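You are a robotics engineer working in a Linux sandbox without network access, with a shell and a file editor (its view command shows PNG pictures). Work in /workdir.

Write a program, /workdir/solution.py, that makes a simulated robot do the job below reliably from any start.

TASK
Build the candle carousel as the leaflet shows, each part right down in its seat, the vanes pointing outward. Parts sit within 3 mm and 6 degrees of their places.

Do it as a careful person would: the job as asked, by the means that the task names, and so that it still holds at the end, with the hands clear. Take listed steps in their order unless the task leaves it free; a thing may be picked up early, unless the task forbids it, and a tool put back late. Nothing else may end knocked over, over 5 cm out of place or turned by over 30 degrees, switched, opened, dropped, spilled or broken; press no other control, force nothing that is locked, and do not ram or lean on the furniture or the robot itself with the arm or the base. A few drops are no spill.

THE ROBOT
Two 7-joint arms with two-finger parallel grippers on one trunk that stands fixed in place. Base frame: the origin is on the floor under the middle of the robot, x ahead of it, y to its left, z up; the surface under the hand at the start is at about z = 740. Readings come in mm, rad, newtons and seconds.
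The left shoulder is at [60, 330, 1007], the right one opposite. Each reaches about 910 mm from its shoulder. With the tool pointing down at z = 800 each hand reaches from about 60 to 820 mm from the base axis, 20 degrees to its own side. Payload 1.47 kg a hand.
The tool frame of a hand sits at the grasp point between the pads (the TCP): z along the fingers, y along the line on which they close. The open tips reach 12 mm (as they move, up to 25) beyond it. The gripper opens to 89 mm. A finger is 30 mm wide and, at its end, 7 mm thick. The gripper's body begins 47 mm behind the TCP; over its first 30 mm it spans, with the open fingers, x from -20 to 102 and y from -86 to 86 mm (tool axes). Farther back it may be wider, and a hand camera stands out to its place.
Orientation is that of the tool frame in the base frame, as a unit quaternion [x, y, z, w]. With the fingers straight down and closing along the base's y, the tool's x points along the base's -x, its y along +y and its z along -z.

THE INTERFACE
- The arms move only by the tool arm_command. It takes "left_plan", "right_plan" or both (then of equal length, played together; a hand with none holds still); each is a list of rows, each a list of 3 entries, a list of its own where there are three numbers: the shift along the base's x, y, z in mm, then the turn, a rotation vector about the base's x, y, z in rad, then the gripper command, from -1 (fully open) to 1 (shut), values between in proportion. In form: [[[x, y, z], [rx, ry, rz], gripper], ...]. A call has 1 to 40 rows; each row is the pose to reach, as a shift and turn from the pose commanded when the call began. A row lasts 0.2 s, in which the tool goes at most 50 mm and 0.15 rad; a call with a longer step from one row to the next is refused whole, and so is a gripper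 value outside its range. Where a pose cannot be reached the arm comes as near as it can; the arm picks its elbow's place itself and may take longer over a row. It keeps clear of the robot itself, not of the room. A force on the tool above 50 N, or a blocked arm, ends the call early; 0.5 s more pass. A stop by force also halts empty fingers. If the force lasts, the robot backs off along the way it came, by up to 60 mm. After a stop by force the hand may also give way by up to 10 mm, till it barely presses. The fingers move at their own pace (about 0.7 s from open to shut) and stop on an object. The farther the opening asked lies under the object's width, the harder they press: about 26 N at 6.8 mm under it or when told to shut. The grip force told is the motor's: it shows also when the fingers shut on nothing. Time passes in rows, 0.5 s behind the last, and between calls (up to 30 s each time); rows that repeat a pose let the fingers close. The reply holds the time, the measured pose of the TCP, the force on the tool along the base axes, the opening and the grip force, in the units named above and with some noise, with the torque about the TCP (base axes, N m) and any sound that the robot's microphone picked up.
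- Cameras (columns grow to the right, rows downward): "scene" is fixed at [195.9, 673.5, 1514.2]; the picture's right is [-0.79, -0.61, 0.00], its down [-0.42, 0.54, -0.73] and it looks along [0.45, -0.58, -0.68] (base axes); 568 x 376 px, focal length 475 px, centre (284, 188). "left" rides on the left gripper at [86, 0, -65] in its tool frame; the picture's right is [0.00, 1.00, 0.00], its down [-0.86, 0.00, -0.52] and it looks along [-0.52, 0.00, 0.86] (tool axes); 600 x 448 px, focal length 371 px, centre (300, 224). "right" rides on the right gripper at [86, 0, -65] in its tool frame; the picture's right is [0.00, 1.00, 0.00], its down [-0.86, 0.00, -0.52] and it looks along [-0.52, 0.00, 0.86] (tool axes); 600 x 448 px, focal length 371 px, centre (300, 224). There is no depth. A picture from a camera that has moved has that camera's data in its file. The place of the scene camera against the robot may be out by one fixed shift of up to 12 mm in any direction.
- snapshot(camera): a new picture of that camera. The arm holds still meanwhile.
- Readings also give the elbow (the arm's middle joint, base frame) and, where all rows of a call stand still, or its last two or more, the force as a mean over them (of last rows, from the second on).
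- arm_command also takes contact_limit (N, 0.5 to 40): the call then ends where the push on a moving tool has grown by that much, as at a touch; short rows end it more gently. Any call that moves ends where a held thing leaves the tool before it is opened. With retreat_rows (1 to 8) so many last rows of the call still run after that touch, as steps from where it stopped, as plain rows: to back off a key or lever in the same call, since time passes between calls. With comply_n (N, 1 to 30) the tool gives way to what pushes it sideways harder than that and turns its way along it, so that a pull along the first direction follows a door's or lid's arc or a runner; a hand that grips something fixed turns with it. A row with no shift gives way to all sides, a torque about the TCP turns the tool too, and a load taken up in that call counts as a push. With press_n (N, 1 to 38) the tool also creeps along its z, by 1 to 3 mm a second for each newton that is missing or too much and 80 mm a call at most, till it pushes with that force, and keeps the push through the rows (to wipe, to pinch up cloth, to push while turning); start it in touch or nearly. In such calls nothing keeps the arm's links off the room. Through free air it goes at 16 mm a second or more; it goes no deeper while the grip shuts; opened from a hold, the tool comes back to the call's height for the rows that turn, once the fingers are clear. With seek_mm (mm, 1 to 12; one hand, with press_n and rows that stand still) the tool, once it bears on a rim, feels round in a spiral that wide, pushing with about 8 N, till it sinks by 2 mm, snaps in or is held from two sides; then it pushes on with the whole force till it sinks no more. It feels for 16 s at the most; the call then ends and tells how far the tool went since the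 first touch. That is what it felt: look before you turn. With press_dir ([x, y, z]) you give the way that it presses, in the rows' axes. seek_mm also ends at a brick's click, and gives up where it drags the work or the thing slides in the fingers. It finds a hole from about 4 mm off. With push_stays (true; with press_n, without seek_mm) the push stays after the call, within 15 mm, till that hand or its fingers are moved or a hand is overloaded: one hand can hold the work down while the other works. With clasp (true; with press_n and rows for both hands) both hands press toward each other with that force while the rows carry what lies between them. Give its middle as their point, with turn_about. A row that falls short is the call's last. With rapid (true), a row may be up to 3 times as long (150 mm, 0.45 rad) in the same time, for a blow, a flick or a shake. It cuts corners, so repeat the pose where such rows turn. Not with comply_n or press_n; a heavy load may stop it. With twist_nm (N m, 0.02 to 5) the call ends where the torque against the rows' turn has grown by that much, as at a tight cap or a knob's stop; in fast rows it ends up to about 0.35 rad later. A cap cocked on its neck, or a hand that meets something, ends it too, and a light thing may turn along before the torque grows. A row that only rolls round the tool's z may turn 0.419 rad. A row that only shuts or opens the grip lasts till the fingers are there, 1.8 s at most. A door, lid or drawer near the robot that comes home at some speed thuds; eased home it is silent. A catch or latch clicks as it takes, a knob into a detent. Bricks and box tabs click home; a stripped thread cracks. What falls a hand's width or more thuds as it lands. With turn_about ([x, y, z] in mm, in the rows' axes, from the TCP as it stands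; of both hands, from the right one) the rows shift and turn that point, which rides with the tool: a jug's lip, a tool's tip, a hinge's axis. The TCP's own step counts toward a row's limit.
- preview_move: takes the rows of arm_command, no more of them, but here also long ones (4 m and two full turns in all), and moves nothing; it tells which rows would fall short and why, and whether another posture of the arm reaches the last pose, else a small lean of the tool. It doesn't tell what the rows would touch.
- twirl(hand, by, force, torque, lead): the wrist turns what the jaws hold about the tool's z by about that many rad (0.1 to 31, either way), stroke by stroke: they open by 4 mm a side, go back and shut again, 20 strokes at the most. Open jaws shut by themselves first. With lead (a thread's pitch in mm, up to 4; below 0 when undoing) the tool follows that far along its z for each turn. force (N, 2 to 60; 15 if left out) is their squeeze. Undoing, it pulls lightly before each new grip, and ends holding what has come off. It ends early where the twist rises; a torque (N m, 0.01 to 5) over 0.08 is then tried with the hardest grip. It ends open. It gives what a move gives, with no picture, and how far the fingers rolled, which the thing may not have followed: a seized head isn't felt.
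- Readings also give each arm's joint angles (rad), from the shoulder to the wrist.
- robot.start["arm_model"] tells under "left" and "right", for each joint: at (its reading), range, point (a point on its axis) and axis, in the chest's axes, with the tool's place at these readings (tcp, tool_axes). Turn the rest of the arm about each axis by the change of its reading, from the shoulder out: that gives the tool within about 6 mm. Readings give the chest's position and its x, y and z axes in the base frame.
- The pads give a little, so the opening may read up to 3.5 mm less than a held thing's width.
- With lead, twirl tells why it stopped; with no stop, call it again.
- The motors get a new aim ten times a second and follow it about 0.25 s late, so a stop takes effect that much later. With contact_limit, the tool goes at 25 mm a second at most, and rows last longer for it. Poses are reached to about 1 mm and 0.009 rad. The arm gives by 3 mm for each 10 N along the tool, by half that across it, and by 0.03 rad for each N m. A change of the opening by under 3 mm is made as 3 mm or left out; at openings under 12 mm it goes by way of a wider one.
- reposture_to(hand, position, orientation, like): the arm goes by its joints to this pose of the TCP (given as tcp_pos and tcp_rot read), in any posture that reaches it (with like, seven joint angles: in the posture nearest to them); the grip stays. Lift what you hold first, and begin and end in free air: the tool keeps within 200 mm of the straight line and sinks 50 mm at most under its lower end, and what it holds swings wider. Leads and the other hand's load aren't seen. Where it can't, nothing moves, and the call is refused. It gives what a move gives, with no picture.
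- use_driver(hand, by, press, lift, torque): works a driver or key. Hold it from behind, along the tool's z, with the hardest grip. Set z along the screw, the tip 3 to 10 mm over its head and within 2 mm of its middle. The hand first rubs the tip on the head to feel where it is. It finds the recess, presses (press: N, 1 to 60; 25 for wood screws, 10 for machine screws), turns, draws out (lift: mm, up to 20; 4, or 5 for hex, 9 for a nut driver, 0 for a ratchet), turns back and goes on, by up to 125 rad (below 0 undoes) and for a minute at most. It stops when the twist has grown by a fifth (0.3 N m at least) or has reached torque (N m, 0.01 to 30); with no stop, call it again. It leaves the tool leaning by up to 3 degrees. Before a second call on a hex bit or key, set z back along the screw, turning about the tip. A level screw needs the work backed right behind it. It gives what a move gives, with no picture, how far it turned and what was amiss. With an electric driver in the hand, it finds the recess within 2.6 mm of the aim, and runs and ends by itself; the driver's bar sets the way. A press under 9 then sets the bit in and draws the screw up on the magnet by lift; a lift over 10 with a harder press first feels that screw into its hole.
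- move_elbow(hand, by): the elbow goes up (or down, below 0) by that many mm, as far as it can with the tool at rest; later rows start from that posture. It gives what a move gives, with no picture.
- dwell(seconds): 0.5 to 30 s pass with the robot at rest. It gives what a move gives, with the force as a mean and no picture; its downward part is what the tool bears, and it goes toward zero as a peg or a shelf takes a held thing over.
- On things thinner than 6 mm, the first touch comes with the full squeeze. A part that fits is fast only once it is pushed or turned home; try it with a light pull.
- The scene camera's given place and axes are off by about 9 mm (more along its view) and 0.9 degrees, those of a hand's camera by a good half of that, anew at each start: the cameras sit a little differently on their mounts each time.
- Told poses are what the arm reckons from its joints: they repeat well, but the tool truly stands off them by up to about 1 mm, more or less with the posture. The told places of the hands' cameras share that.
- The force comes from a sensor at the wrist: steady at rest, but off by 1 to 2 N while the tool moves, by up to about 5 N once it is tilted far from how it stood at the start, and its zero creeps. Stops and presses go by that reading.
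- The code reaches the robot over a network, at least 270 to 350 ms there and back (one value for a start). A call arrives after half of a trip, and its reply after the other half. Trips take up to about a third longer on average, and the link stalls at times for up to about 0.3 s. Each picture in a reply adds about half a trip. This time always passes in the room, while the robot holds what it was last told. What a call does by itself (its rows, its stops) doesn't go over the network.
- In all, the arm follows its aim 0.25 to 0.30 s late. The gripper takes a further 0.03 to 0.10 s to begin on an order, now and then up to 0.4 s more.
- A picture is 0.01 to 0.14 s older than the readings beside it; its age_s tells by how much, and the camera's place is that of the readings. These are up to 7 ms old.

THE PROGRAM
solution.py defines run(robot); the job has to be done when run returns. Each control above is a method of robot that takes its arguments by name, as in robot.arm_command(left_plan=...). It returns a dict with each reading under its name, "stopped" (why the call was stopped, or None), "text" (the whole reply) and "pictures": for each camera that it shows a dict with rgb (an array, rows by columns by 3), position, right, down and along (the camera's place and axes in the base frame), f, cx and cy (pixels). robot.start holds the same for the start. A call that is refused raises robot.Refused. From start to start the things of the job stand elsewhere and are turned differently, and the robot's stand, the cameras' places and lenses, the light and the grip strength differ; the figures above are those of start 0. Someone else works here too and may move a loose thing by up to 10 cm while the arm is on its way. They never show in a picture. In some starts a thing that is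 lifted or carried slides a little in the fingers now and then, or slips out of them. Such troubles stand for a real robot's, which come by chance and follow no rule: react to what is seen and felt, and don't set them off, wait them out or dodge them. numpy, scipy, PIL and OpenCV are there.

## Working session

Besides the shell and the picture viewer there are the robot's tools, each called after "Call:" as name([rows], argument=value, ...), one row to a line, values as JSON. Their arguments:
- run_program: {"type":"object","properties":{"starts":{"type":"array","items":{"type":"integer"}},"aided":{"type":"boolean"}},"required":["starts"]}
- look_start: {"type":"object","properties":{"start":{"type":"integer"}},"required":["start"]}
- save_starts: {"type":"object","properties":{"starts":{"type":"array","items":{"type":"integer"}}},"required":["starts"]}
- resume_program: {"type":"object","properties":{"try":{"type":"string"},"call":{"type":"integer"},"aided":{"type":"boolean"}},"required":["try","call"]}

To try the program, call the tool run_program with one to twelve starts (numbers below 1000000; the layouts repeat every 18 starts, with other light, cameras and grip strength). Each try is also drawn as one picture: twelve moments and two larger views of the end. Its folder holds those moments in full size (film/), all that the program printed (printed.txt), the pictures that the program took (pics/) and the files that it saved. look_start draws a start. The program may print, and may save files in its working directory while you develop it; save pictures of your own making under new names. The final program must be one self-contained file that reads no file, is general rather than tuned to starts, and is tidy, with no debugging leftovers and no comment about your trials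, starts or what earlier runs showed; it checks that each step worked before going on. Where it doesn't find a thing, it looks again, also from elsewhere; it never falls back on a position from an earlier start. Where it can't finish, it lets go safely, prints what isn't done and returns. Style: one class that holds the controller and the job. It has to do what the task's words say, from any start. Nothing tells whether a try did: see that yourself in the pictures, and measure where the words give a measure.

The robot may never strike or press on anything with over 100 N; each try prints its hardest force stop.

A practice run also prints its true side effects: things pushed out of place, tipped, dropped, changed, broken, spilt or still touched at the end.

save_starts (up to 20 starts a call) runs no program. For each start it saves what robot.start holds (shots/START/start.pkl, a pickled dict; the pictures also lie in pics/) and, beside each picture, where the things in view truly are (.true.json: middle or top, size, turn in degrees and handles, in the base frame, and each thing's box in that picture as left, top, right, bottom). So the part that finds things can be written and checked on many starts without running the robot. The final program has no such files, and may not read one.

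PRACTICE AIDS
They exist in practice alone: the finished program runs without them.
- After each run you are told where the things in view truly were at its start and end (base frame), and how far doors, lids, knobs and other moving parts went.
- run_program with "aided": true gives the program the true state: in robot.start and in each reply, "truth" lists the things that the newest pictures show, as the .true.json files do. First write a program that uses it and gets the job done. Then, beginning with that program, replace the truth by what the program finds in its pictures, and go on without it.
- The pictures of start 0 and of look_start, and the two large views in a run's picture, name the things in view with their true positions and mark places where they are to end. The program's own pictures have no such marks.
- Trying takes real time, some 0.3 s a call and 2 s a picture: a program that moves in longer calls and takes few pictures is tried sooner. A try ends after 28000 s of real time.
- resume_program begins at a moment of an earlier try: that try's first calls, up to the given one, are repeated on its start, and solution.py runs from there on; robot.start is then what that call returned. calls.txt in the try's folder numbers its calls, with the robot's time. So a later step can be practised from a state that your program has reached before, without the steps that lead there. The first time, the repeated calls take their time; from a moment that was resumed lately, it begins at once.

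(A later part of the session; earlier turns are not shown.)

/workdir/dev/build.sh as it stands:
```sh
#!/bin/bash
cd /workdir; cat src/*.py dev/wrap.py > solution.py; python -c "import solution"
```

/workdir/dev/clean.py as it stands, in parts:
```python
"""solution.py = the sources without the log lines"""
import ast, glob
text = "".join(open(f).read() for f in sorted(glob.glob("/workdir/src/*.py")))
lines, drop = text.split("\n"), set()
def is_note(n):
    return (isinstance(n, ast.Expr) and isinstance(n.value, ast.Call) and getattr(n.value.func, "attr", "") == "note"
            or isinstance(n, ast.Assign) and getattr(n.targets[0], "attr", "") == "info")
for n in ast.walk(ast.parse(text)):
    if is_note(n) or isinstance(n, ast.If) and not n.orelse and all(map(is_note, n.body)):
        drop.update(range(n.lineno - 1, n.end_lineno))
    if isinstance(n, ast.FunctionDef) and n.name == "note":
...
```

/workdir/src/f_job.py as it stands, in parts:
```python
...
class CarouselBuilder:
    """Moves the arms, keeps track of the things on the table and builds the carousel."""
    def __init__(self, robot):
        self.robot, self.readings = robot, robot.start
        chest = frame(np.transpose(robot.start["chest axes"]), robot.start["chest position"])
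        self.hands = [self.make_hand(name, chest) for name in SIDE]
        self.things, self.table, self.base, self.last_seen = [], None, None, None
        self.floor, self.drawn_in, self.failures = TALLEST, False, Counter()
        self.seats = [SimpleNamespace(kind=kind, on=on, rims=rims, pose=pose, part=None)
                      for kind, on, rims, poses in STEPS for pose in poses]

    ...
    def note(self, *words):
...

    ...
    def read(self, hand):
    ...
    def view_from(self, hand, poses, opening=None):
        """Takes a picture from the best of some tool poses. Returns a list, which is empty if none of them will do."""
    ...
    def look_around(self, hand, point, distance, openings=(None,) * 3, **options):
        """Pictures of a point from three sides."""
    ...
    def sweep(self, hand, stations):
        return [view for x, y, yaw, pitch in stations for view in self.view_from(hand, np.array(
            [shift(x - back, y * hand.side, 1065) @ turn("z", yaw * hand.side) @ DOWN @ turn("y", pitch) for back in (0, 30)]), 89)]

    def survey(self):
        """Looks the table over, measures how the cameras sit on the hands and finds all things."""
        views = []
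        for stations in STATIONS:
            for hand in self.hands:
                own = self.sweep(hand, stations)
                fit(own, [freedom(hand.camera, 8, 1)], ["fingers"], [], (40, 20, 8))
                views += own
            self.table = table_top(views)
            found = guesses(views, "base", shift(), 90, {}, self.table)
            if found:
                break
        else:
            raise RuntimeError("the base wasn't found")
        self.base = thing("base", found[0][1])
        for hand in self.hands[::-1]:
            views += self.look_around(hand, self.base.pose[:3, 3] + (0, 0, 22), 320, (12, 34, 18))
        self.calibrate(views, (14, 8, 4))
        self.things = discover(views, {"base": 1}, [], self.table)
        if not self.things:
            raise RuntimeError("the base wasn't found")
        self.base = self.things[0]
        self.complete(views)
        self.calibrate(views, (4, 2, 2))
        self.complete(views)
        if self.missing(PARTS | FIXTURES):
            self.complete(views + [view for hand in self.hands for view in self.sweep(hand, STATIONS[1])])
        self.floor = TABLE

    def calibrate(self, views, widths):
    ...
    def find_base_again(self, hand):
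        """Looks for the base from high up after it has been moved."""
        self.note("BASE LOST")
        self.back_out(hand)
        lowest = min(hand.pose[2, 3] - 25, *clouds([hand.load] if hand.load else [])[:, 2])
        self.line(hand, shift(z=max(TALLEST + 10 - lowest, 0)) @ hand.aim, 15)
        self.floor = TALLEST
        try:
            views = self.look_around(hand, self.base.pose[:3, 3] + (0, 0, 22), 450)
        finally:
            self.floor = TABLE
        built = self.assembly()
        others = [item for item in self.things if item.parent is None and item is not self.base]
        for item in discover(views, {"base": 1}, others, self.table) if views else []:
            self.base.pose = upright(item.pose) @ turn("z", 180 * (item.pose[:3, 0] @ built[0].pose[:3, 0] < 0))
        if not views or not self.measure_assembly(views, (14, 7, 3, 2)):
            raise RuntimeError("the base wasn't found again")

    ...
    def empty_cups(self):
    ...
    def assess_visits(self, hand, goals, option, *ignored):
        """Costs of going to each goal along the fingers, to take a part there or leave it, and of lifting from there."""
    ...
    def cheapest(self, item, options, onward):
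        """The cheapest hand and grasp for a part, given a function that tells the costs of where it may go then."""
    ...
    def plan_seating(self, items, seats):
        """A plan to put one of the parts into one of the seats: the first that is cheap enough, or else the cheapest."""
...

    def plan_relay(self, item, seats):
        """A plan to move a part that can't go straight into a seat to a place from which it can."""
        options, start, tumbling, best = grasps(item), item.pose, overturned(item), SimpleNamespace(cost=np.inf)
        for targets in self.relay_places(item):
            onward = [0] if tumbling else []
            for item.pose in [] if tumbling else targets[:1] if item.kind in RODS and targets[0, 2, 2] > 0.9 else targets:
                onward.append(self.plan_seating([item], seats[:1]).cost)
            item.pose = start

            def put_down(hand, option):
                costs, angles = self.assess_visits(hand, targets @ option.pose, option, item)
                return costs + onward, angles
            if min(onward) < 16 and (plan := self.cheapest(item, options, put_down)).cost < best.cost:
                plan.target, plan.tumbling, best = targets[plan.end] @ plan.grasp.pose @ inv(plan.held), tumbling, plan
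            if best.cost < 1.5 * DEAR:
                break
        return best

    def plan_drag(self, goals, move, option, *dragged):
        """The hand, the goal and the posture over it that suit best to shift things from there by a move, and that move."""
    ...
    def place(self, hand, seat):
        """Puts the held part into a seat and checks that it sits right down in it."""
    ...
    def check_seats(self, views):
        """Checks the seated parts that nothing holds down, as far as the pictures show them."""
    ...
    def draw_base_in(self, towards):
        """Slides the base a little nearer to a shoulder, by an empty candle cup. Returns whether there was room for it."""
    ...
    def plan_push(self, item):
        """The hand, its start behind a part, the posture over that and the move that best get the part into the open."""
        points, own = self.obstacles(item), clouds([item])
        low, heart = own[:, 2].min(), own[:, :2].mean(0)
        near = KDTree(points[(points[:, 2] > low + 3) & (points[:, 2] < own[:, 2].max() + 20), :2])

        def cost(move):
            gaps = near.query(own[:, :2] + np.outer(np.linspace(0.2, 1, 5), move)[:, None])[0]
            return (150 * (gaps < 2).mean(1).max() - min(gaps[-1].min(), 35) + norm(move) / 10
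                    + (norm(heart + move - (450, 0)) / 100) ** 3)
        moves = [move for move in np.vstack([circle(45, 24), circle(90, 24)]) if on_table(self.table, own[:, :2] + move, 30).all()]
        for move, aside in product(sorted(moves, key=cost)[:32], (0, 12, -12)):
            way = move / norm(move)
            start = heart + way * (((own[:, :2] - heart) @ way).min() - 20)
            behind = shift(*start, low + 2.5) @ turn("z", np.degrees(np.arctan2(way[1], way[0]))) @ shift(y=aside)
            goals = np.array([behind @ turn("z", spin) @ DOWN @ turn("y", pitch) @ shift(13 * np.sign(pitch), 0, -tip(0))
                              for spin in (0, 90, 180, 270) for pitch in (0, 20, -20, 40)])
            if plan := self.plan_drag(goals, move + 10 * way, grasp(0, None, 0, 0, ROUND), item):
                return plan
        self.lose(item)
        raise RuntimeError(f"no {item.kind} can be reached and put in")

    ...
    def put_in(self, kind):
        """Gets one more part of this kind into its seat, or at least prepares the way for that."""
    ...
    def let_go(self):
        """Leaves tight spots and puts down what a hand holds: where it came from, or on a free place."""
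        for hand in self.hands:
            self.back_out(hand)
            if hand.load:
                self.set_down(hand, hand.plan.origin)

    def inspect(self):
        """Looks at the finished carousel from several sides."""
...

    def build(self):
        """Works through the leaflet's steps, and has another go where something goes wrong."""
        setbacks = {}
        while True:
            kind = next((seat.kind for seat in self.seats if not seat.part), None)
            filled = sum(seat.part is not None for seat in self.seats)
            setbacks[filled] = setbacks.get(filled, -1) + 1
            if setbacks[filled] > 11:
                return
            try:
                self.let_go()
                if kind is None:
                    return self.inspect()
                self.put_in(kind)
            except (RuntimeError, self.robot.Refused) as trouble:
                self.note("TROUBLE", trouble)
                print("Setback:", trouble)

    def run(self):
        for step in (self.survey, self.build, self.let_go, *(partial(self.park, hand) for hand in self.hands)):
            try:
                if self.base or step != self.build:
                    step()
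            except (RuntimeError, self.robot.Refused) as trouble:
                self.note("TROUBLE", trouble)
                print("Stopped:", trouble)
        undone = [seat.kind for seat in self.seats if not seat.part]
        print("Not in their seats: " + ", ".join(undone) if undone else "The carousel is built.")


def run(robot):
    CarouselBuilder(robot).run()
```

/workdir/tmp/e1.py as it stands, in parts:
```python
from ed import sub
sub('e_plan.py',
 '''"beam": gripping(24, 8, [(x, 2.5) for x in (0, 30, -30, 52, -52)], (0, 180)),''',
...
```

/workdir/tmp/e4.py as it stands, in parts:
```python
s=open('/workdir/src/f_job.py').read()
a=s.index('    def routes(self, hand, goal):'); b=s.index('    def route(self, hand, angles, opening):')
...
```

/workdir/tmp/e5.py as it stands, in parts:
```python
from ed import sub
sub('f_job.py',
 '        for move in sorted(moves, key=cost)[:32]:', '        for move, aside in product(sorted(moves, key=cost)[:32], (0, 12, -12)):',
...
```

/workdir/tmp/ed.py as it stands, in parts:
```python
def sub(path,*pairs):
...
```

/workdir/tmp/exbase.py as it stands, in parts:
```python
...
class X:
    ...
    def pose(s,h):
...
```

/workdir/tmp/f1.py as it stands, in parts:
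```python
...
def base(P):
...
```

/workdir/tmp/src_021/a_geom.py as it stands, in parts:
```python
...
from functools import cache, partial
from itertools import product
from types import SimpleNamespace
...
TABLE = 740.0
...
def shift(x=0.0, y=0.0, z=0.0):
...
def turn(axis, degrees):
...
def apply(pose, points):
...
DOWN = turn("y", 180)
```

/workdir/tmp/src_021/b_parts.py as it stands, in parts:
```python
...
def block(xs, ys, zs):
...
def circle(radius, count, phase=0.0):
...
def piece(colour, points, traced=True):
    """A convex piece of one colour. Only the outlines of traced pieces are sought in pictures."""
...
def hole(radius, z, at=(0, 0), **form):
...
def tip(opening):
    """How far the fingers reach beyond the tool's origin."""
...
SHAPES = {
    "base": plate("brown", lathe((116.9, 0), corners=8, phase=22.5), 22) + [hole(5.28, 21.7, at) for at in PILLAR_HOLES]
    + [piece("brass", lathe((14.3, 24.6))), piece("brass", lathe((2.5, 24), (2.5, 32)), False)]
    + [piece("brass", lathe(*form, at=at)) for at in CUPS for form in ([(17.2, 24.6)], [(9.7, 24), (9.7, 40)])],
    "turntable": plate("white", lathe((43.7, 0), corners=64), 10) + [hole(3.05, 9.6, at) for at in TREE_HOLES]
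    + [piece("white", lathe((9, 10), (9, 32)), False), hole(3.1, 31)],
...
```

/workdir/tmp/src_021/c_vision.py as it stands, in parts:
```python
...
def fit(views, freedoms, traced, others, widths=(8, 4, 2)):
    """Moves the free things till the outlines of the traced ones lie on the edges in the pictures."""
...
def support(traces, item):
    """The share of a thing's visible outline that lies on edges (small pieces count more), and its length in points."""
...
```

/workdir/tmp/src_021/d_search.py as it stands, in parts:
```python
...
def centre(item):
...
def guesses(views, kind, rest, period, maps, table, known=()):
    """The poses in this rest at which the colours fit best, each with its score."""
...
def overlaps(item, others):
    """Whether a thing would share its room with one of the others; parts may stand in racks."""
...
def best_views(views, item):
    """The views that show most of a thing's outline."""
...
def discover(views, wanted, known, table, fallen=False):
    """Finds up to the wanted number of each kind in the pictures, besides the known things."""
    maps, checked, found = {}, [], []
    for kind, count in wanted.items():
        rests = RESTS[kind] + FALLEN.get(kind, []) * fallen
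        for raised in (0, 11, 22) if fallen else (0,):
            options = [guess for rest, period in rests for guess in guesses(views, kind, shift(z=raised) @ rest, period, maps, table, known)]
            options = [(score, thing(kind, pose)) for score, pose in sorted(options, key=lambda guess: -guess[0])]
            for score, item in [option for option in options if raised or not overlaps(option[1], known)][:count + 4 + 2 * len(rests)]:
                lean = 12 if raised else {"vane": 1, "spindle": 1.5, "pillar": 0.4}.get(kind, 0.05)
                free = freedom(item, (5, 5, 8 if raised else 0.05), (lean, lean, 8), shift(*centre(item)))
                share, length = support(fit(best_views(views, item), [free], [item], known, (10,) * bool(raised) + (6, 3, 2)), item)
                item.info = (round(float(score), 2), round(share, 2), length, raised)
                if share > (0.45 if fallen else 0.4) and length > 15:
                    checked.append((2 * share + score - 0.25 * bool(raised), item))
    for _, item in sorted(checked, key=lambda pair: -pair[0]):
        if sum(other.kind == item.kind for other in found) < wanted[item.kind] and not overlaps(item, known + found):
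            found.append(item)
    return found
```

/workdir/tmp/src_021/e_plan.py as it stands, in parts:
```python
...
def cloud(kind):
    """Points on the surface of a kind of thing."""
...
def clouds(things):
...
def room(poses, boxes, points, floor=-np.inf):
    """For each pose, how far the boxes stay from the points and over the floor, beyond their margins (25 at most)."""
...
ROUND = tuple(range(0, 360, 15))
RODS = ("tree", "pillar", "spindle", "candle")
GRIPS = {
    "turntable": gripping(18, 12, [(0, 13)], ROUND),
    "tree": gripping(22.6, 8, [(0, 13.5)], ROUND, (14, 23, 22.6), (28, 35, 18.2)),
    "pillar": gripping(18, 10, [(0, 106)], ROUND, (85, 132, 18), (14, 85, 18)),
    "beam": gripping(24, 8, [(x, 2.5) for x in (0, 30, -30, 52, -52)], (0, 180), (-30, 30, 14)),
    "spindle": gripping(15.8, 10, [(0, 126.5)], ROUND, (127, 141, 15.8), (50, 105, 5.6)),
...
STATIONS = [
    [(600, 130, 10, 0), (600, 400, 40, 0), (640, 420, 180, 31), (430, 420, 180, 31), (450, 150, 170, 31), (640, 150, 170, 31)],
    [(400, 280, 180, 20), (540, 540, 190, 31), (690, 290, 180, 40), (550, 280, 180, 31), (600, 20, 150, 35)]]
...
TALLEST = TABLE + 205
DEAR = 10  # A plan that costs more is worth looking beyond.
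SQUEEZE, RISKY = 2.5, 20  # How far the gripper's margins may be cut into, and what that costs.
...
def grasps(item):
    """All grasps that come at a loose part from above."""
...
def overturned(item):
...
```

```bash
cd /workdir/tmp; grep -l "BASE LOST" ../runs/*/log.txt | wc -l; cat > e6.py <<'EOF'
from ed import sub
sub('f_job.py',
 'lowest = min(hand.pose[2, 3] - 25, *clouds([hand.load] if hand.load else [])[:, 2])',
 'lowest = clouds([hand.load] if hand.load else [])[:, 2].min(initial=hand.pose[2, 3] - 25)',
 '''        self.floor, self.drawn_in, self.failures = TALLEST, False, Counter()
''', '''        self.floor, self.surveyed, self.drawn_in, self.failures = TALLEST, False, False, Counter()
        self.troubles = (RuntimeError, ValueError, robot.Refused)
''',
 '''        views = []
        for stations in STATIONS:
            for hand in self.hands:
                own = self.sweep(hand, stations)
''', '''        views, self.things = [], []
        for stations in STATIONS:
            for hand in self.hands:
                own = self.sweep(hand, stations)
''',
 '''STATIONS[1])])
        self.floor = TABLE
''', '''STATIONS[1])])
        self.floor, self.surveyed = TABLE, True
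''',
 'puts down what a hand holds: where it came from, or on a free place."""', 'puts what a hand holds back where it came from."""')
s=open('/workdir/src/f_job.py').read()
a=s.index('    def build(self):')
s=s[:a]+'''    def build(self):
        """Works through the leaflet's steps, and has another go where something goes wrong."""
        attempts = Counter()
        while True:
            empty = [seat.kind for seat in self.seats if not seat.part]
            attempts[len(empty)] += 1
            if attempts[len(empty)] > ATTEMPTS:
                return
            try:
                self.let_go()
                if not self.surveyed:
                    self.survey()
                elif empty:
                    self.put_in(empty[0])
                else:
                    self.inspect()
                    return
            except self.troubles as trouble:
                self.note("TROUBLE", trouble)
                print("Setback:", trouble)

    def run(self):
        """Does the job, leaves the hands empty and clear, and tells what isn't done."""
        for step in (self.build, self.let_go, *(partial(self.park, hand) for hand in self.hands)):
            try:
                step()
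            except self.troubles as trouble:
                self.note("TROUBLE", trouble)
                print("Stopped:", trouble)
        undone = [seat.kind for seat in self.seats if not seat.part]
        print("Not in their seats: " + ", ".join(undone) if undone else "The carousel is built.")


def run(robot):
    CarouselBuilder(robot).run()
'''
open('/workdir/src/f_job.py','w').write(s)
sub('e_plan.py','DEAR = 10  #','ATTEMPTS = 12  # So many goes at one seat, or at moving its part, before the job is given up.\nDEAR = 10  #')
EOF
python e6.py; cd ..; python dev/clean.py; python -c "import black" 2>&1 | tail -1; awk 'length>120{print FILENAME":"FNR": "$0}' src/*.py | grep -v "self.note" | sed 's#src/##'
```

```text
2
1559 lines; longest 141
ModuleNotFoundError: No module named 'black'
b_parts.py:29:     return [piece(colour, np.vstack([outline, outline + (0, 0, height)]), False), piece(colour, outline + (0, 0, height))]
b_parts.py:51:             pieces.append(piece("black", block((-x, x), side * (opening / 2 + np.array(ys)), end + np.array(zs)), traced))
b_parts.py:63:     "tree": [piece("green", lathe((11.35, 13.4), (11.35, 22.8), (7.5, 28.2))), piece("green", lathe((9.1, 28.2), (9.1, 34.3), (5.6, 40.5))),
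b_parts.py:69:     "beam": plate("red", block((-82, 82), (-12, 12), [0]), 14) + [hole(3.4, 13.3)] + [hole(5.4, 13.3, at) for at in PILLAR_HOLES],
b_parts.py:75:     "vane": [piece("wood", block((-4.9, 36.6), (-5, 5), (0, 11.2))), piece("wood", apply(shift(z=5.6) @ turn("x", 30), BLADE)),
c_vision.py:13:     "brown": [(3.71, 0.45, 0.31, 0.35, 0.08, 0.09), (4.48, 0.37, 0.26, 0.15, 0.04, 0.05), (4.62, 0.3, 0.2, 0.16, 0.05, 0.04)],
c_vision.py:18:     "red": [(3.75, 1.5, 0.13, 0.3, 0.22, 0.07), (4.42, 1.07, 0.04, 0.16, 0.12, 0.06), (4.72, 0.72, 0.03, 0.2, 0.17, 0.05)],
c_vision.py:138:     """How far a thing may be off its pose, along and about the axes of a pivot frame (else its parent's, at its origin)."""
c_vision.py:148:         traces = [outline(view, view.fingers if item == "fingers" else item, others) for view in views for item in traced]
d_search.py:16:     "leaflet": [(turn("z", -45), 90)], "base": [(shift(), 180)], "vane rack": [(shift(), 180)], "candle rack": [(shift(), 180)],
d_search.py:65:     """For each colour, where a picture shows it and where that counts: not on the fingers or on known things of that colour."""
d_search.py:118:     cells = np.argwhere(cv2.blur(maps[colour, levels[-1]], (int(reach / 4) + 1,) * 2)[::stride, ::stride] > least) * stride
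d_search.py:155:             options = [guess for rest, period in rests for guess in guesses(views, kind, shift(z=raised) @ rest, period, maps, table, known)]
d_search.py:157:             for score, item in [option for option in options if raised or not overlaps(option[1], known)][:count + 4 + 2 * len(rests)]:
d_search.py:160:                 share, length = support(fit(best_views(views, item), [free], [item], known, (10,) * bool(raised) + (6, 3, 2)), item)
e_plan.py:34:         relative = Rotation.from_matrix(np.swapaxes(reached[:, :3, :3], 1, 2) @ poses[:, :3, :3]).as_quat(canonical=True)
e_plan.py:103:             result[k] = min(result[k], (norm(np.maximum(apart, 0), axis=2) + np.minimum(apart.max(2), 0) - margin).min())
e_plan.py:109:     bounds = [(part.points.min(0), part.points.max(0), abs(part.points[:, 1]).max()) for part in SHAPES[kind] if not part.flat]
e_plan.py:169: PLAY = {"turntable": ((0.25, 0.25, 0), (0, 0, 4)), "beam": ((0.3, 0.3, 0), (0, 0, 0.2)), "hub": ((0.4, 0.4, 0.1), (1.5, 1.5, 5))}
e_plan.py:171: FEELING = [(0, 0), (1, 0), (-1, 0), (0, 1), (0, -1), (2, 0.5), (-2, -0.5), (-1.6, 1.3), (1.6, -1.3), (3.2, 0), (-3.2, 0),
e_plan.py:175:     [(600, 130, 10, 0), (600, 400, 40, 0), (640, 420, 180, 31), (430, 420, 180, 31), (450, 150, 170, 31), (640, 150, 170, 31)],
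e_plan.py:197:         forms += [(9, spin, pitch, 9 * np.sign(pitch)) for spin in (0, 5, 10) for pitch in (12, -12, 16, -16, 20, -20, 30, 40, 50)]
e_plan.py:208:     """Grasps across a lying part that stop just short of the table. A vane is so held by its stem's or blade's edges."""
e_plan.py:212:     zone = apply(item.pose @ shift(z=0 if rod else 5.75 if vane else 7), np.zeros((1, 3))) + np.outer(np.arange(start, end), axis)
e_plan.py:214:     places = (8, 12, 16) if vane and main else range(-12, len(zone) + 15, 2) if main else np.linspace(-8, len(zone) + 8, 4)
e_plan.py:219:             pose = frame(np.c_[axis, across, np.cross(axis, across)], zone[0] + place * axis) @ turn("x", lean) @ turn("z", flip)
f_job.py:89:         """Ways out of a posture, each with its length: none, up and drawn in, or out from under the vanes and then up."""
f_job.py:97:         return ([(0, [angles])] + [(sum(lift), [angles, corner]) for lift, corner, ok in zip(lifts, corners, reached) if ok]
f_job.py:105:             yield np.vstack([np.linspace(a, b, int(abs(b - a).max() / 0.004) + 2) for a, b in zip(corners, corners[1:])])
f_job.py:143:                 self.readings = self.robot.reposture_to(hand=hand.name, position=goal[:3, 3].tolist(), like=angles.tolist(),
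f_job.py:144:                                                         orientation=Rotation.from_matrix(goal[:3, :3]).as_quat().tolist())
f_job.py:164:         """Costs of ways (each a row of tool poses), infinite where one is out of reach or blocked; and their first postures."""
f_job.py:177:             free = room(ways[k], boxes, points).min() if room(ways[k], boxes, points[:0], self.floor).min() > 0 else -np.inf
f_job.py:208:         poses = [shift(*point) @ turn("z", spin) @ DOWN @ turn("y", pitch) @ back for spin in spins for pitch in pitches]
f_job.py:219:             [shift(x - back, y * hand.side, 1065) @ turn("z", yaw * hand.side) @ DOWN @ turn("y", pitch) for back in (0, 30)]), 89)]
f_job.py:295:         shares = np.array([support(traces, item) for traces in [fit(views, free, built, self.things, widths)] for item in built])
f_job.py:319:         """Fits the held part to the pictures, both as it was held and as if it had slid. Returns whether it has slid."""
f_job.py:376:         """Costs of going to each goal along the fingers, to take a part there or leave it, and of lifting from there."""
f_job.py:397:             cost = option.cost + (hand.side * centre(item)[1] < 0) + self.failures[item.kind, hand.name, round(option.cost)] ** 2
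f_job.py:412:         """A plan to put one of the parts into one of the seats: the first that is cheap enough, or else the cheapest."""
f_job.py:429:         """Poses of a part on the table with room round it, those that both hands reach first. The rest tells how it leans."""
f_job.py:434:         clear = np.array([min(norm(points - spot, axis=1).min() - np.ptp(cloud(item.kind), axis=0).max() / 2, 50) for spot in spots])
f_job.py:454:             return [np.array([cup @ shift(z=2) @ turn("z", yaw) for yaw in ROUND]) for cup in self.empty_cups()] + as_it_lies
f_job.py:462:             for item.pose in [] if tumbling else targets[:1] if item.kind in RODS and targets[0, 2, 2] > 0.9 else targets:
f_job.py:476:         """The hand, the goal and the posture over it that suit best to shift things from there by a move, and that move."""
f_job.py:482:                     costs[usable] += self.assess_visits(hand, shift(*share * move) @ goals[usable], option, *dragged)[0] / 3
f_job.py:518:         if not min(option.width, GRIPS[item.kind].width) - 3.5 < hand.opening < option.width + (2 if option.fit_for_seat else 6):
f_job.py:579:         """Feels for the hole at one of a seat's rims. Returns the offset from the seat's axis at which the part went in."""
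f_job.py:644:         gone, proud = share < 0.2, measured[2, 3] - seat.pose[2, 3] > tolerance + 1.5 * (seat.kind == "vane") and share > 0.5
f_job.py:660:         """Slides the base a little nearer to a shoulder, by an empty candle cup. Returns whether there was room for it."""
f_job.py:664:         moves = sorted(np.vstack([circle(44, 24), circle(30, 24)]), key=lambda move: norm(self.base.pose[:2, 3] + move - towards))
f_job.py:669:         goals = np.array([cup @ shift(z=-33) @ turn("z", spin) @ other.pose for other in square_grasps("candle")[:7] for spin in ROUND])
f_job.py:695:         """The hand, its start behind a part, the posture over that and the move that best get the part into the open."""
f_job.py:704:         moves = [move for move in np.vstack([circle(45, 24), circle(90, 24)]) if on_table(self.table, own[:, :2] + move, 30).all()]
f_job.py:709:             goals = np.array([behind @ turn("z", spin) @ DOWN @ turn("y", pitch) @ shift(13 * np.sign(pitch), 0, -tip(0))
f_job.py:745:         if kind == "candle" and plan.cost > 6 and not self.drawn_in and self.base.pose[0, 3] > 580 and self.draw_base_in(shoulder):
f_job.py:777:         self.check_seats([view for hand in self.hands[::-1] for view in self.look_around(hand, point, 340, openings, pitches=(-30, -15, 0))])
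```

```bash
cd /workdir/tmp; cp -r ../src src_027pre; cat > e7.py <<'EOF'
from ed import sub
sub('b_parts.py',
'''    return [piece(colour, np.vstack([outline, outline + (0, 0, height)]), False), piece(colour, outline + (0, 0, height))]''',
'''    top = outline + (0, 0, height)
    return [piece(colour, np.vstack([outline, top]), False), piece(colour, top)]''',
'''            pieces.append(piece("black", block((-x, x), side * (opening / 2 + np.array(ys)), end + np.array(zs)), traced))''',
'''            corners = block((-x, x), side * (opening / 2 + np.array(ys)), end + np.array(zs))
            pieces.append(piece("black", corners, traced))''',
'''(7.5, 28.2))), piece("green",''', '''(7.5, 28.2))),\n             piece("green",''',
'''[hole(3.4, 13.3)] + [hole(5.4''', '''[hole(3.4, 13.3)]\n    + [hole(5.4''',
'''(0, 11.2))), piece("wood", apply''', '''(0, 11.2))),\n             piece("wood", apply''')
sub('c_vision.py',
'''0.04, 0.05), (4.62,''', '''0.04, 0.05),\n              (4.62,''',
'''0.12, 0.06), (4.72,''', '''0.12, 0.06),\n            (4.72,''',
'''along and about the axes of a pivot frame (else its parent's, at its origin).''', '''along and about a pivot's axes (else its parent's, at its origin).''',
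'''else item, others) for view in views for item in traced]''', '''else item, others)\n                  for view in views for item in traced]''')
sub('d_search.py',
'''"base": [(shift(), 180)], "vane rack": [(shift(), 180)], "candle rack": [(shift(), 180)],
    "pillar rack": [(shift(), 180)], "tree rack": [(shift(), 180)], "turntable": [(shift(), 120)],
''', '''"base": [(shift(), 180)], "turntable": [(shift(), 120)],
    **{name + " rack": [(shift(), 180)] for name in ("vane", "candle", "pillar", "tree")},
''',
'''and where that counts: not on the fingers or on known things of that colour.''', '''and where that counts: not on the fingers or on known things.''',
'''    cells = np.argwhere(cv2.blur(maps[colour, levels[-1]], (int(reach / 4) + 1,) * 2)[::stride, ::stride] > least) * stride
''', '''    blurred = cv2.blur(maps[colour, levels[-1]], (int(reach / 4) + 1,) * 2)
    cells = np.argwhere(blurred[::stride, ::stride] > least) * stride
''',
'''for rest, period in rests for guess in guesses(''', '''for rest, period in rests\n                       for guess in guesses(''',
'''            for score, item in [option for option in options if raised or not overlaps(option[1], known)][:count + 4 + 2 * len(rests)]:
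''', '''            options = [(score, item) for score, item in options if raised or not overlaps(item, known)]
            for score, item in options[:count + 4 + 2 * len(rests)]:
''',
'''                share, length = support(fit(best_views(views, item), [free], [item], known, (10,) * bool(raised) + (6, 3, 2)), item)
''', '''                widths = (10, 6, 3, 2) if raised else (6, 3, 2)
                share, length = support(fit(best_views(views, item), [free], [item], known, widths), item)
''',
'''besides the known things."""
    maps''', '''besides the known things.

    A part that has fallen may also lie in other ways, or be propped up on something."""
    maps''')
sub('e_plan.py',
'''        relative = Rotation.from_matrix(np.swapaxes(reached[:, :3, :3], 1, 2) @ poses[:, :3, :3]).as_quat(canonical=True)
''', '''        relative = Rotation.from_matrix((inv(reached) @ poses)[:, :3, :3]).as_quat(canonical=True)
''',
'''            result[k] = min(result[k], (norm(np.maximum(apart, 0), axis=2) + np.minimum(apart.max(2), 0) - margin).min())
''', '''            outside = norm(np.maximum(apart, 0), axis=2) + np.minimum(apart.max(2), 0)
            result[k] = min(result[k], (outside - margin).min())
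''',
'''.max()) for part in SHAPES[kind] if not part.flat]''', '''.max())\n              for part in SHAPES[kind] if not part.flat]''',
'''(0, 0, 0.2)), "hub"''', '''(0, 0, 0.2)),\n        "hub"''',
'''(1.6, -1.3), (3.2, 0), (-3.2, 0),
           (0.5''', '''(1.6, -1.3),
           (3.2, 0), (-3.2, 0), (0.5''',
'''(450, 150, 170, 31), (640''', '''(450, 150, 170, 31),\n     (640''',
'''9 * np.sign(pitch)) for spin in''', '''9 * np.sign(pitch))\n                  for spin in''',
'''A vane is so held by its stem's or blade's edges.''', '''A vane is so held by its edges.''',
'''    zone = apply(item.pose @ shift(z=0 if rod else 5.75 if vane else 7), np.zeros((1, 3))) + np.outer(np.arange(start, end), axis)
''', '''    zone = (item.pose @ shift(z=0 if rod else 5.75 if vane else 7))[:3, 3] + np.outer(np.arange(start, end), axis)
''',
'''    places = (8, 12, 16) if vane and main else range(-12, len(zone) + 15, 2) if main else np.linspace(-8, len(zone) + 8, 4)
''', '''    if main:
        places = (8, 12, 16) if vane else range(-12, len(zone) + 15, 2)
    else:
        places = np.linspace(-8, len(zone) + 8, 4)
''',
'''zone[0] + place * axis) @ turn("x", lean) @ turn("z", flip)
            pose = pose @ DOWN''', '''zone[0] + place * axis)
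            pose = pose @ turn("x", lean) @ turn("z", flip) @ DOWN''')
sub('f_job.py',
'''each with its length: none, up and drawn in, or out from under the vanes and then up.''', '''with their lengths: none, up and drawn in, or out from under the vanes and up.''',
'''        return ([(0, [angles])] + [(sum(lift), [angles, corner]) for lift, corner, ok in zip(lifts, corners, reached) if ok]
                + [(600, [angles, *corners[-2:]])] * bool(reached[-2:].all()))
''', '''        lifted = [(sum(lift), [angles, corner]) for lift, corner, ok in zip(lifts, corners, reached) if ok]
        return [(0, [angles])] + lifted + ([(600, [angles, *corners[-2:]])] if reached[-2:].all() else [])
''',
'''            yield np.vstack([np.linspace(a, b, int(abs(b - a).max() / 0.004) + 2) for a, b in zip(corners, corners[1:])])''',
'''            yield np.vstack([np.linspace(a, b, int(abs(b - a).max() / 0.004) + 2) for a, b in pairwise(corners)])''',
'''reposture_to(hand=hand.name, position=goal[:3, 3].tolist(), like=angles.tolist(),
                                                        orientation''', '''reposture_to(
                    hand=hand.name, position=goal[:3, 3].tolist(), like=angles.tolist(),
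                    orientation''',
'''Costs of ways (each a row of tool poses), infinite where one is out of reach or blocked; and their first postures.''',
'''Costs of ways (rows of tool poses), infinite if out of reach or blocked, and their first postures.''',
'''            free = room(ways[k], boxes, points).min() if room(ways[k], boxes, points[:0], self.floor).min() > 0 else -np.inf
''', '''            over_floor = room(ways[k], boxes, points[:0], self.floor).min() > 0
            free = room(ways[k], boxes, points).min() if over_floor else -np.inf
''',
'''@ back for spin in spins for pitch in pitches]''', '''@ back\n                 for spin, pitch in product(spins, pitches)]''',
'''        return [view for x, y, yaw, pitch in stations for view in self.view_from(hand, np.array(
            [shift(x - back, y * hand.side, 1065) @ turn("z", yaw * hand.side) @ DOWN @ turn("y", pitch) for back in (0, 30)]), 89)]
''', '''        views = []
        for x, y, yaw, pitch in stations:
            pose = shift(x, y * hand.side, 1065) @ turn("z", yaw * hand.side) @ DOWN @ turn("y", pitch)
            views += self.view_from(hand, np.array([pose, shift(-30) @ pose]), 89)
        return views
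''',
'''        shares = np.array([support(traces, item) for traces in [fit(views, free, built, self.things, widths)] for item in built])
''', '''        traces = fit(views, free, built, self.things, widths)
        shares = np.array([support(traces, item) for item in built])
''',
'''Fits the held part to the pictures, both as it was held and as if it had slid. Returns whether it has slid.''',
'''Fits the held part to the pictures, both as it was held and as if it had slid. Returns whether it has.''',
'''to take a part there or leave it, and of lifting from there.''', '''to take or leave a part, and of lifting from there.''',
'''            cost = option.cost + (hand.side * centre(item)[1] < 0) + self.failures[item.kind, hand.name, round(option.cost)] ** 2
''', '''            failures = self.failures[item.kind, hand.name, round(option.cost)]
            cost = option.cost + (hand.side * centre(item)[1] < 0) + failures ** 2
''',
'''the first that is cheap enough, or else the cheapest.''', '''the first cheap one, or else the cheapest.''',
'''Poses of a part on the table with room round it, those that both hands reach first. The rest tells how it leans.''',
'''Poses of a part in this rest on the table, with room round it; first those that both hands reach.''',
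'''        clear = np.array([min(norm(points - spot, axis=1).min() - np.ptp(cloud(item.kind), axis=0).max() / 2, 50) for spot in spots])
''', '''        radius = np.ptp(cloud(item.kind), axis=0).max() / 2
        clear = np.array([min(norm(points - spot, axis=1).min() - radius, 50) for spot in spots])
''',
'''            return [np.array([cup @ shift(z=2) @ turn("z", yaw) for yaw in ROUND]) for cup in self.empty_cups()] + as_it_lies
''', '''            headings = np.array([shift(z=2) @ turn("z", yaw) for yaw in ROUND])
            return [cup @ headings for cup in self.empty_cups()] + as_it_lies
''',
'''            onward = [0] if tumbling else []
            for item.pose in [] if tumbling else targets[:1] if item.kind in RODS and targets[0, 2, 2] > 0.9 else targets:
                onward.append(self.plan_seating([item], seats[:1]).cost)
            item.pose = start
''', '''            alike = item.kind in RODS and targets[0, 2, 2] > 0.9
            onward = [0] if tumbling else [self.cost_from(pose, item, seats[0]) for pose in targets[:1 if alike else None]]
''',
'''        options, start, tumbling, best = grasps(item), item.pose, overturned(item), SimpleNamespace(cost=np.inf)
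''', '''        options, tumbling, best = grasps(item), overturned(item), SimpleNamespace(cost=np.inf)
''',
'''    def plan_relay(self, item, seats):''', '''    def cost_from(self, pose, item, seat):
        """What it would cost to seat a part if it were at another pose."""
        actual, item.pose = item.pose, pose
        try:
            return self.plan_seating([item], [seat]).cost
        finally:
            item.pose = actual

    def plan_relay(self, item, seats):''',
'''The hand, the goal and the posture over it that suit best to shift things from there by a move, and that move.''',
'''The best hand, goal and posture over it to shift things from there by a move, and that move.''',
'''                    costs[usable] += self.assess_visits(hand, shift(*share * move) @ goals[usable], option, *dragged)[0] / 3
''', '''                    moved = shift(*share * move) @ goals[usable]
                    costs[usable] += self.assess_visits(hand, moved, option, *dragged)[0] / 3
''',
'''        if not min(option.width, GRIPS[item.kind].width) - 3.5 < hand.opening < option.width + (2 if option.fit_for_seat else 6):
''', '''        thinnest, thickest = min(option.width, GRIPS[item.kind].width), option.width + (2 if option.fit_for_seat else 6)
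        if not thinnest - 3.5 < hand.opening < thickest:
''',
'''Returns the offset from the seat's axis at which the part went in.''', '''Returns the offset at which the part went in, if it did.''',
'''        gone, proud = share < 0.2, measured[2, 3] - seat.pose[2, 3] > tolerance + 1.5 * (seat.kind == "vane") and share > 0.5
''', '''        gone = share < 0.2
        proud = share > 0.5 and measured[2, 3] - seat.pose[2, 3] > tolerance + 1.5 * (seat.kind == "vane")
''',
'''by an empty candle cup. Returns whether there was room for it.''', '''by an empty candle cup. Returns whether there was room.''',
'''circle(30, 24)]), key=lambda''', '''circle(30, 24)]),\n                       key=lambda''',
'''@ other.pose for other in square_grasps''', '''@ other.pose\n                          for other in square_grasps''',
'''The hand, its start behind a part, the posture over that and the move that best get the part into the open.''',
'''The hand, its start behind a part, the posture over that and the move that get the part into the open.''',
'''circle(90, 24)]) if on_table''', '''circle(90, 24)])\n                 if on_table''',
'''            behind = shift(*start, low + 2.5) @ turn("z", np.degrees(np.arctan2(way[1], way[0]))) @ shift(y=aside)
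            goals = np.array([behind @ turn("z", spin) @ DOWN @ turn("y", pitch) @ shift(13 * np.sign(pitch), 0, -tip(0))
                              for spin in (0, 90, 180, 270) for pitch in (0, 20, -20, 40)])
            if plan := self.plan_drag(goals, move''', '''            behind = shift(*start, low + 2.5) @ turn("z", np.degrees(np.arctan2(way[1], way[0]))) @ shift(y=aside)
            if plan := self.plan_drag(behind @ stances, move''',
'''        for move, aside in product(''', '''        stances = np.array([turn("z", spin) @ DOWN @ turn("y", pitch) @ shift(13 * np.sign(pitch), 0, -tip(0))
                            for spin in (0, 90, 180, 270) for pitch in (0, 20, -20, 40)])
        for move, aside in product(''',
'''        if kind == "candle" and plan.cost > 6 and not self.drawn_in and self.base.pose[0, 3] > 580 and self.draw_base_in(shoulder):
''', '''        far = not self.drawn_in and self.base.pose[0, 3] > 580
        if kind == "candle" and plan.cost > 6 and far and self.draw_base_in(shoulder):
''',
'''        self.check_seats([view for hand in self.hands[::-1] for view in self.look_around(hand, point, 340, openings, pitches=(-30, -15, 0))])
''', '''        self.check_seats([view for hand in self.hands[::-1]
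                          for view in self.look_around(hand, point, 340, openings, pitches=(-30, -15, 0))])
''',
'''            onward = [0] if tumbling else [self.cost_from(pose, item, seats[0]) for pose in targets[:1 if alike else None]]
''', '''            distinct = targets[:1] if alike else targets
            onward = [0] if tumbling else [self.cost_from(pose, item, seats[0]) for pose in distinct]
''')
sub('a_geom.py','from itertools import product','from itertools import pairwise, product')
EOF
python e7.py; cd ..; python dev/clean.py; awk 'length>120{print FNR": "$0}' solution.py; cd tmp; sh r3.sh 2>&1 | tail -20
```

```text
1606 lines; longest 120
45 2.6 8.5s 0.81 [   0.95 4139.  ] missing {}
46 2.3 8.8s 0.83 [   0.83 4340.  ] missing {'leaflet': 1, 'candle': 1}
49 2.2 8.2s 0.83 [   0.82 4269.  ] missing {}
51 2.5 9.5s 0.9 [   0.95 4330.  ] missing {}
52 2.7 9.1s 0.9 [   0.94 4325.  ] missing {}
53 2.4 6.8s 0.81 [   0.93 4623.  ] missing {}
base score 0.85 share 0.89 0.94 err 1.3 0.5
leaflet score 0.27 share 0.42 0.54 err 0.0 0.0
vane rack score 0.66 share 0.84 0.9 err 0.0 0.0
candle ra score 0.69 share 0.84 0.89 err 0.0 0.0
pillar ra score 0.55 share 0.8 0.83 err 0.0 0.0
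tree rack score 0.82 share 0.89 0.99 err 0.0 0.0
turntable score 0.85 share 0.92 0.99 err 1.3 0.6
tree score 0.63 share 0.77 0.86 err 1.3 0.8
pillar score 0.35 share 0.49 0.65 err 1.7 0.5
beam score 0.73 share 0.89 0.99 err 1.4 0.5
spindle score 0.48 share 0.61 0.81 err 1.6 0.5
candle score 0.54 share 0.75 0.9 err 50.0 0.8
hub score 0.59 share 0.83 0.99 err 2.6 0.5
vane score 0.62 share 0.72 0.86 err 1.0 0.7
```

```bash
cd /workdir/tmp; export OMP_NUM_THREADS=1; (timeout 560 python p1.py 0 1 2 3 4 5 6 > q1.txt 2>&1 & timeout 560 python p1.py 7 8 9 10 11 12 13 14 > q2.txt 2>&1; wait); cat q1.txt q2.txt | python -c "
import sys,re
for l in sys.stdin:
    w=l.split(); print(*w[:4], *[x for x in w[4:] if not re.match(r'\w\w-[lr]-?\d+f?:\d$',x)])"
```

```text
Traceback (most recent call last):
File "/workdir/tmp/p1.py", line 8, in <module>
J=world(d); out=[]; t0=time.time()
File "/workdir/tmp/p2.py", line 4, in world
J=CarouselBuilder(SimpleNamespace(start=st)); J.things=[thing(k,p) for k,p in F]; J.base=J.things[0]; J.floor=TABLE
File "/workdir/src/f_job.py", line 14, in __init__
self.troubles = (RuntimeError, ValueError, robot.Refused)
^^^^^^^^^^^^^
AttributeError: 'types.SimpleNamespace' object has no attribute 'Refused'
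Traceback (most recent call last):
File "/workdir/tmp/p1.py", line 8, in <module>
J=world(d); out=[]; t0=time.time()
File "/workdir/tmp/p2.py", line 4, in world
J=CarouselBuilder(SimpleNamespace(start=st)); J.things=[thing(k,p) for k,p in F]; J.base=J.things[0]; J.floor=TABLE
File "/workdir/src/f_job.py", line 14, in __init__
self.troubles = (RuntimeError, ValueError, robot.Refused)
^^^^^^^^^^^^^
AttributeError: 'types.SimpleNamespace' object has no attribute 'Refused'
```

```bash
cd /workdir/tmp; sed -i 's/SimpleNamespace(start=st)/SimpleNamespace(start=st,Refused=KeyError)/' p2.py; export OMP_NUM_THREADS=1; (timeout 560 python p1.py 0 1 2 3 4 5 6 > q1.txt 2>&1 & timeout 560 python p1.py 7 8 9 10 11 12 13 14 > q2.txt 2>&1; wait); cat q1.txt q2.txt | python -c "
import sys,re
for l in sys.stdin:
    w=l.split(); print(*w[:4], *[x for x in w[4:] if not re.match(r'\w\w-[lr]-?\d+f?:\d$',x)])"
```

```text
0 [624. -95.] 93s DRAGl:0[-43. -11.] va-r35f:16
1 [599. -71.] 52s RELAY[461. 136.]:6
2 [479. 16.] 110s RELAY[377. 250.]:16
3 [576. -55.] 120s DRAGl:0[-38. -22.] RELAY[490. 196.]:6 RELAY[492. 196.]:9
4 [566. 64.] 93s RELAY[400. 180.]:2 va-l35f:14 RELAY[388. 255.]:5
5 [555. 5.] 43s RELAY[448. 229.]:11
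6 [568. 3.] 40s RELAY[488. 256.]:6
7 [632. 35.] 26s tr-l16:10 va-r16f:10 va-r-16:10
8 [552. 100.] 72s RELAY[430. 0.]:2
9 [450. -8.] 22s
10 [617. -58.] 80s DRAGl:0[-38. -22.] none RELAY[471. 162.]:8
13 [616. -36.] 145s DRAGr:0[-44. 0.] RELAY[430. 30.]:3 va-r-25:10
15 [627. -8.] 52s RELAY[401. 54.]:6
```

```bash
cd /workdir; sed -i 's/^PUSH = .*/PUSH = 0.0/' dev/wrap.py; cp -r src tmp/src_027; sh dev/build.sh
```

```text
(no output)
```

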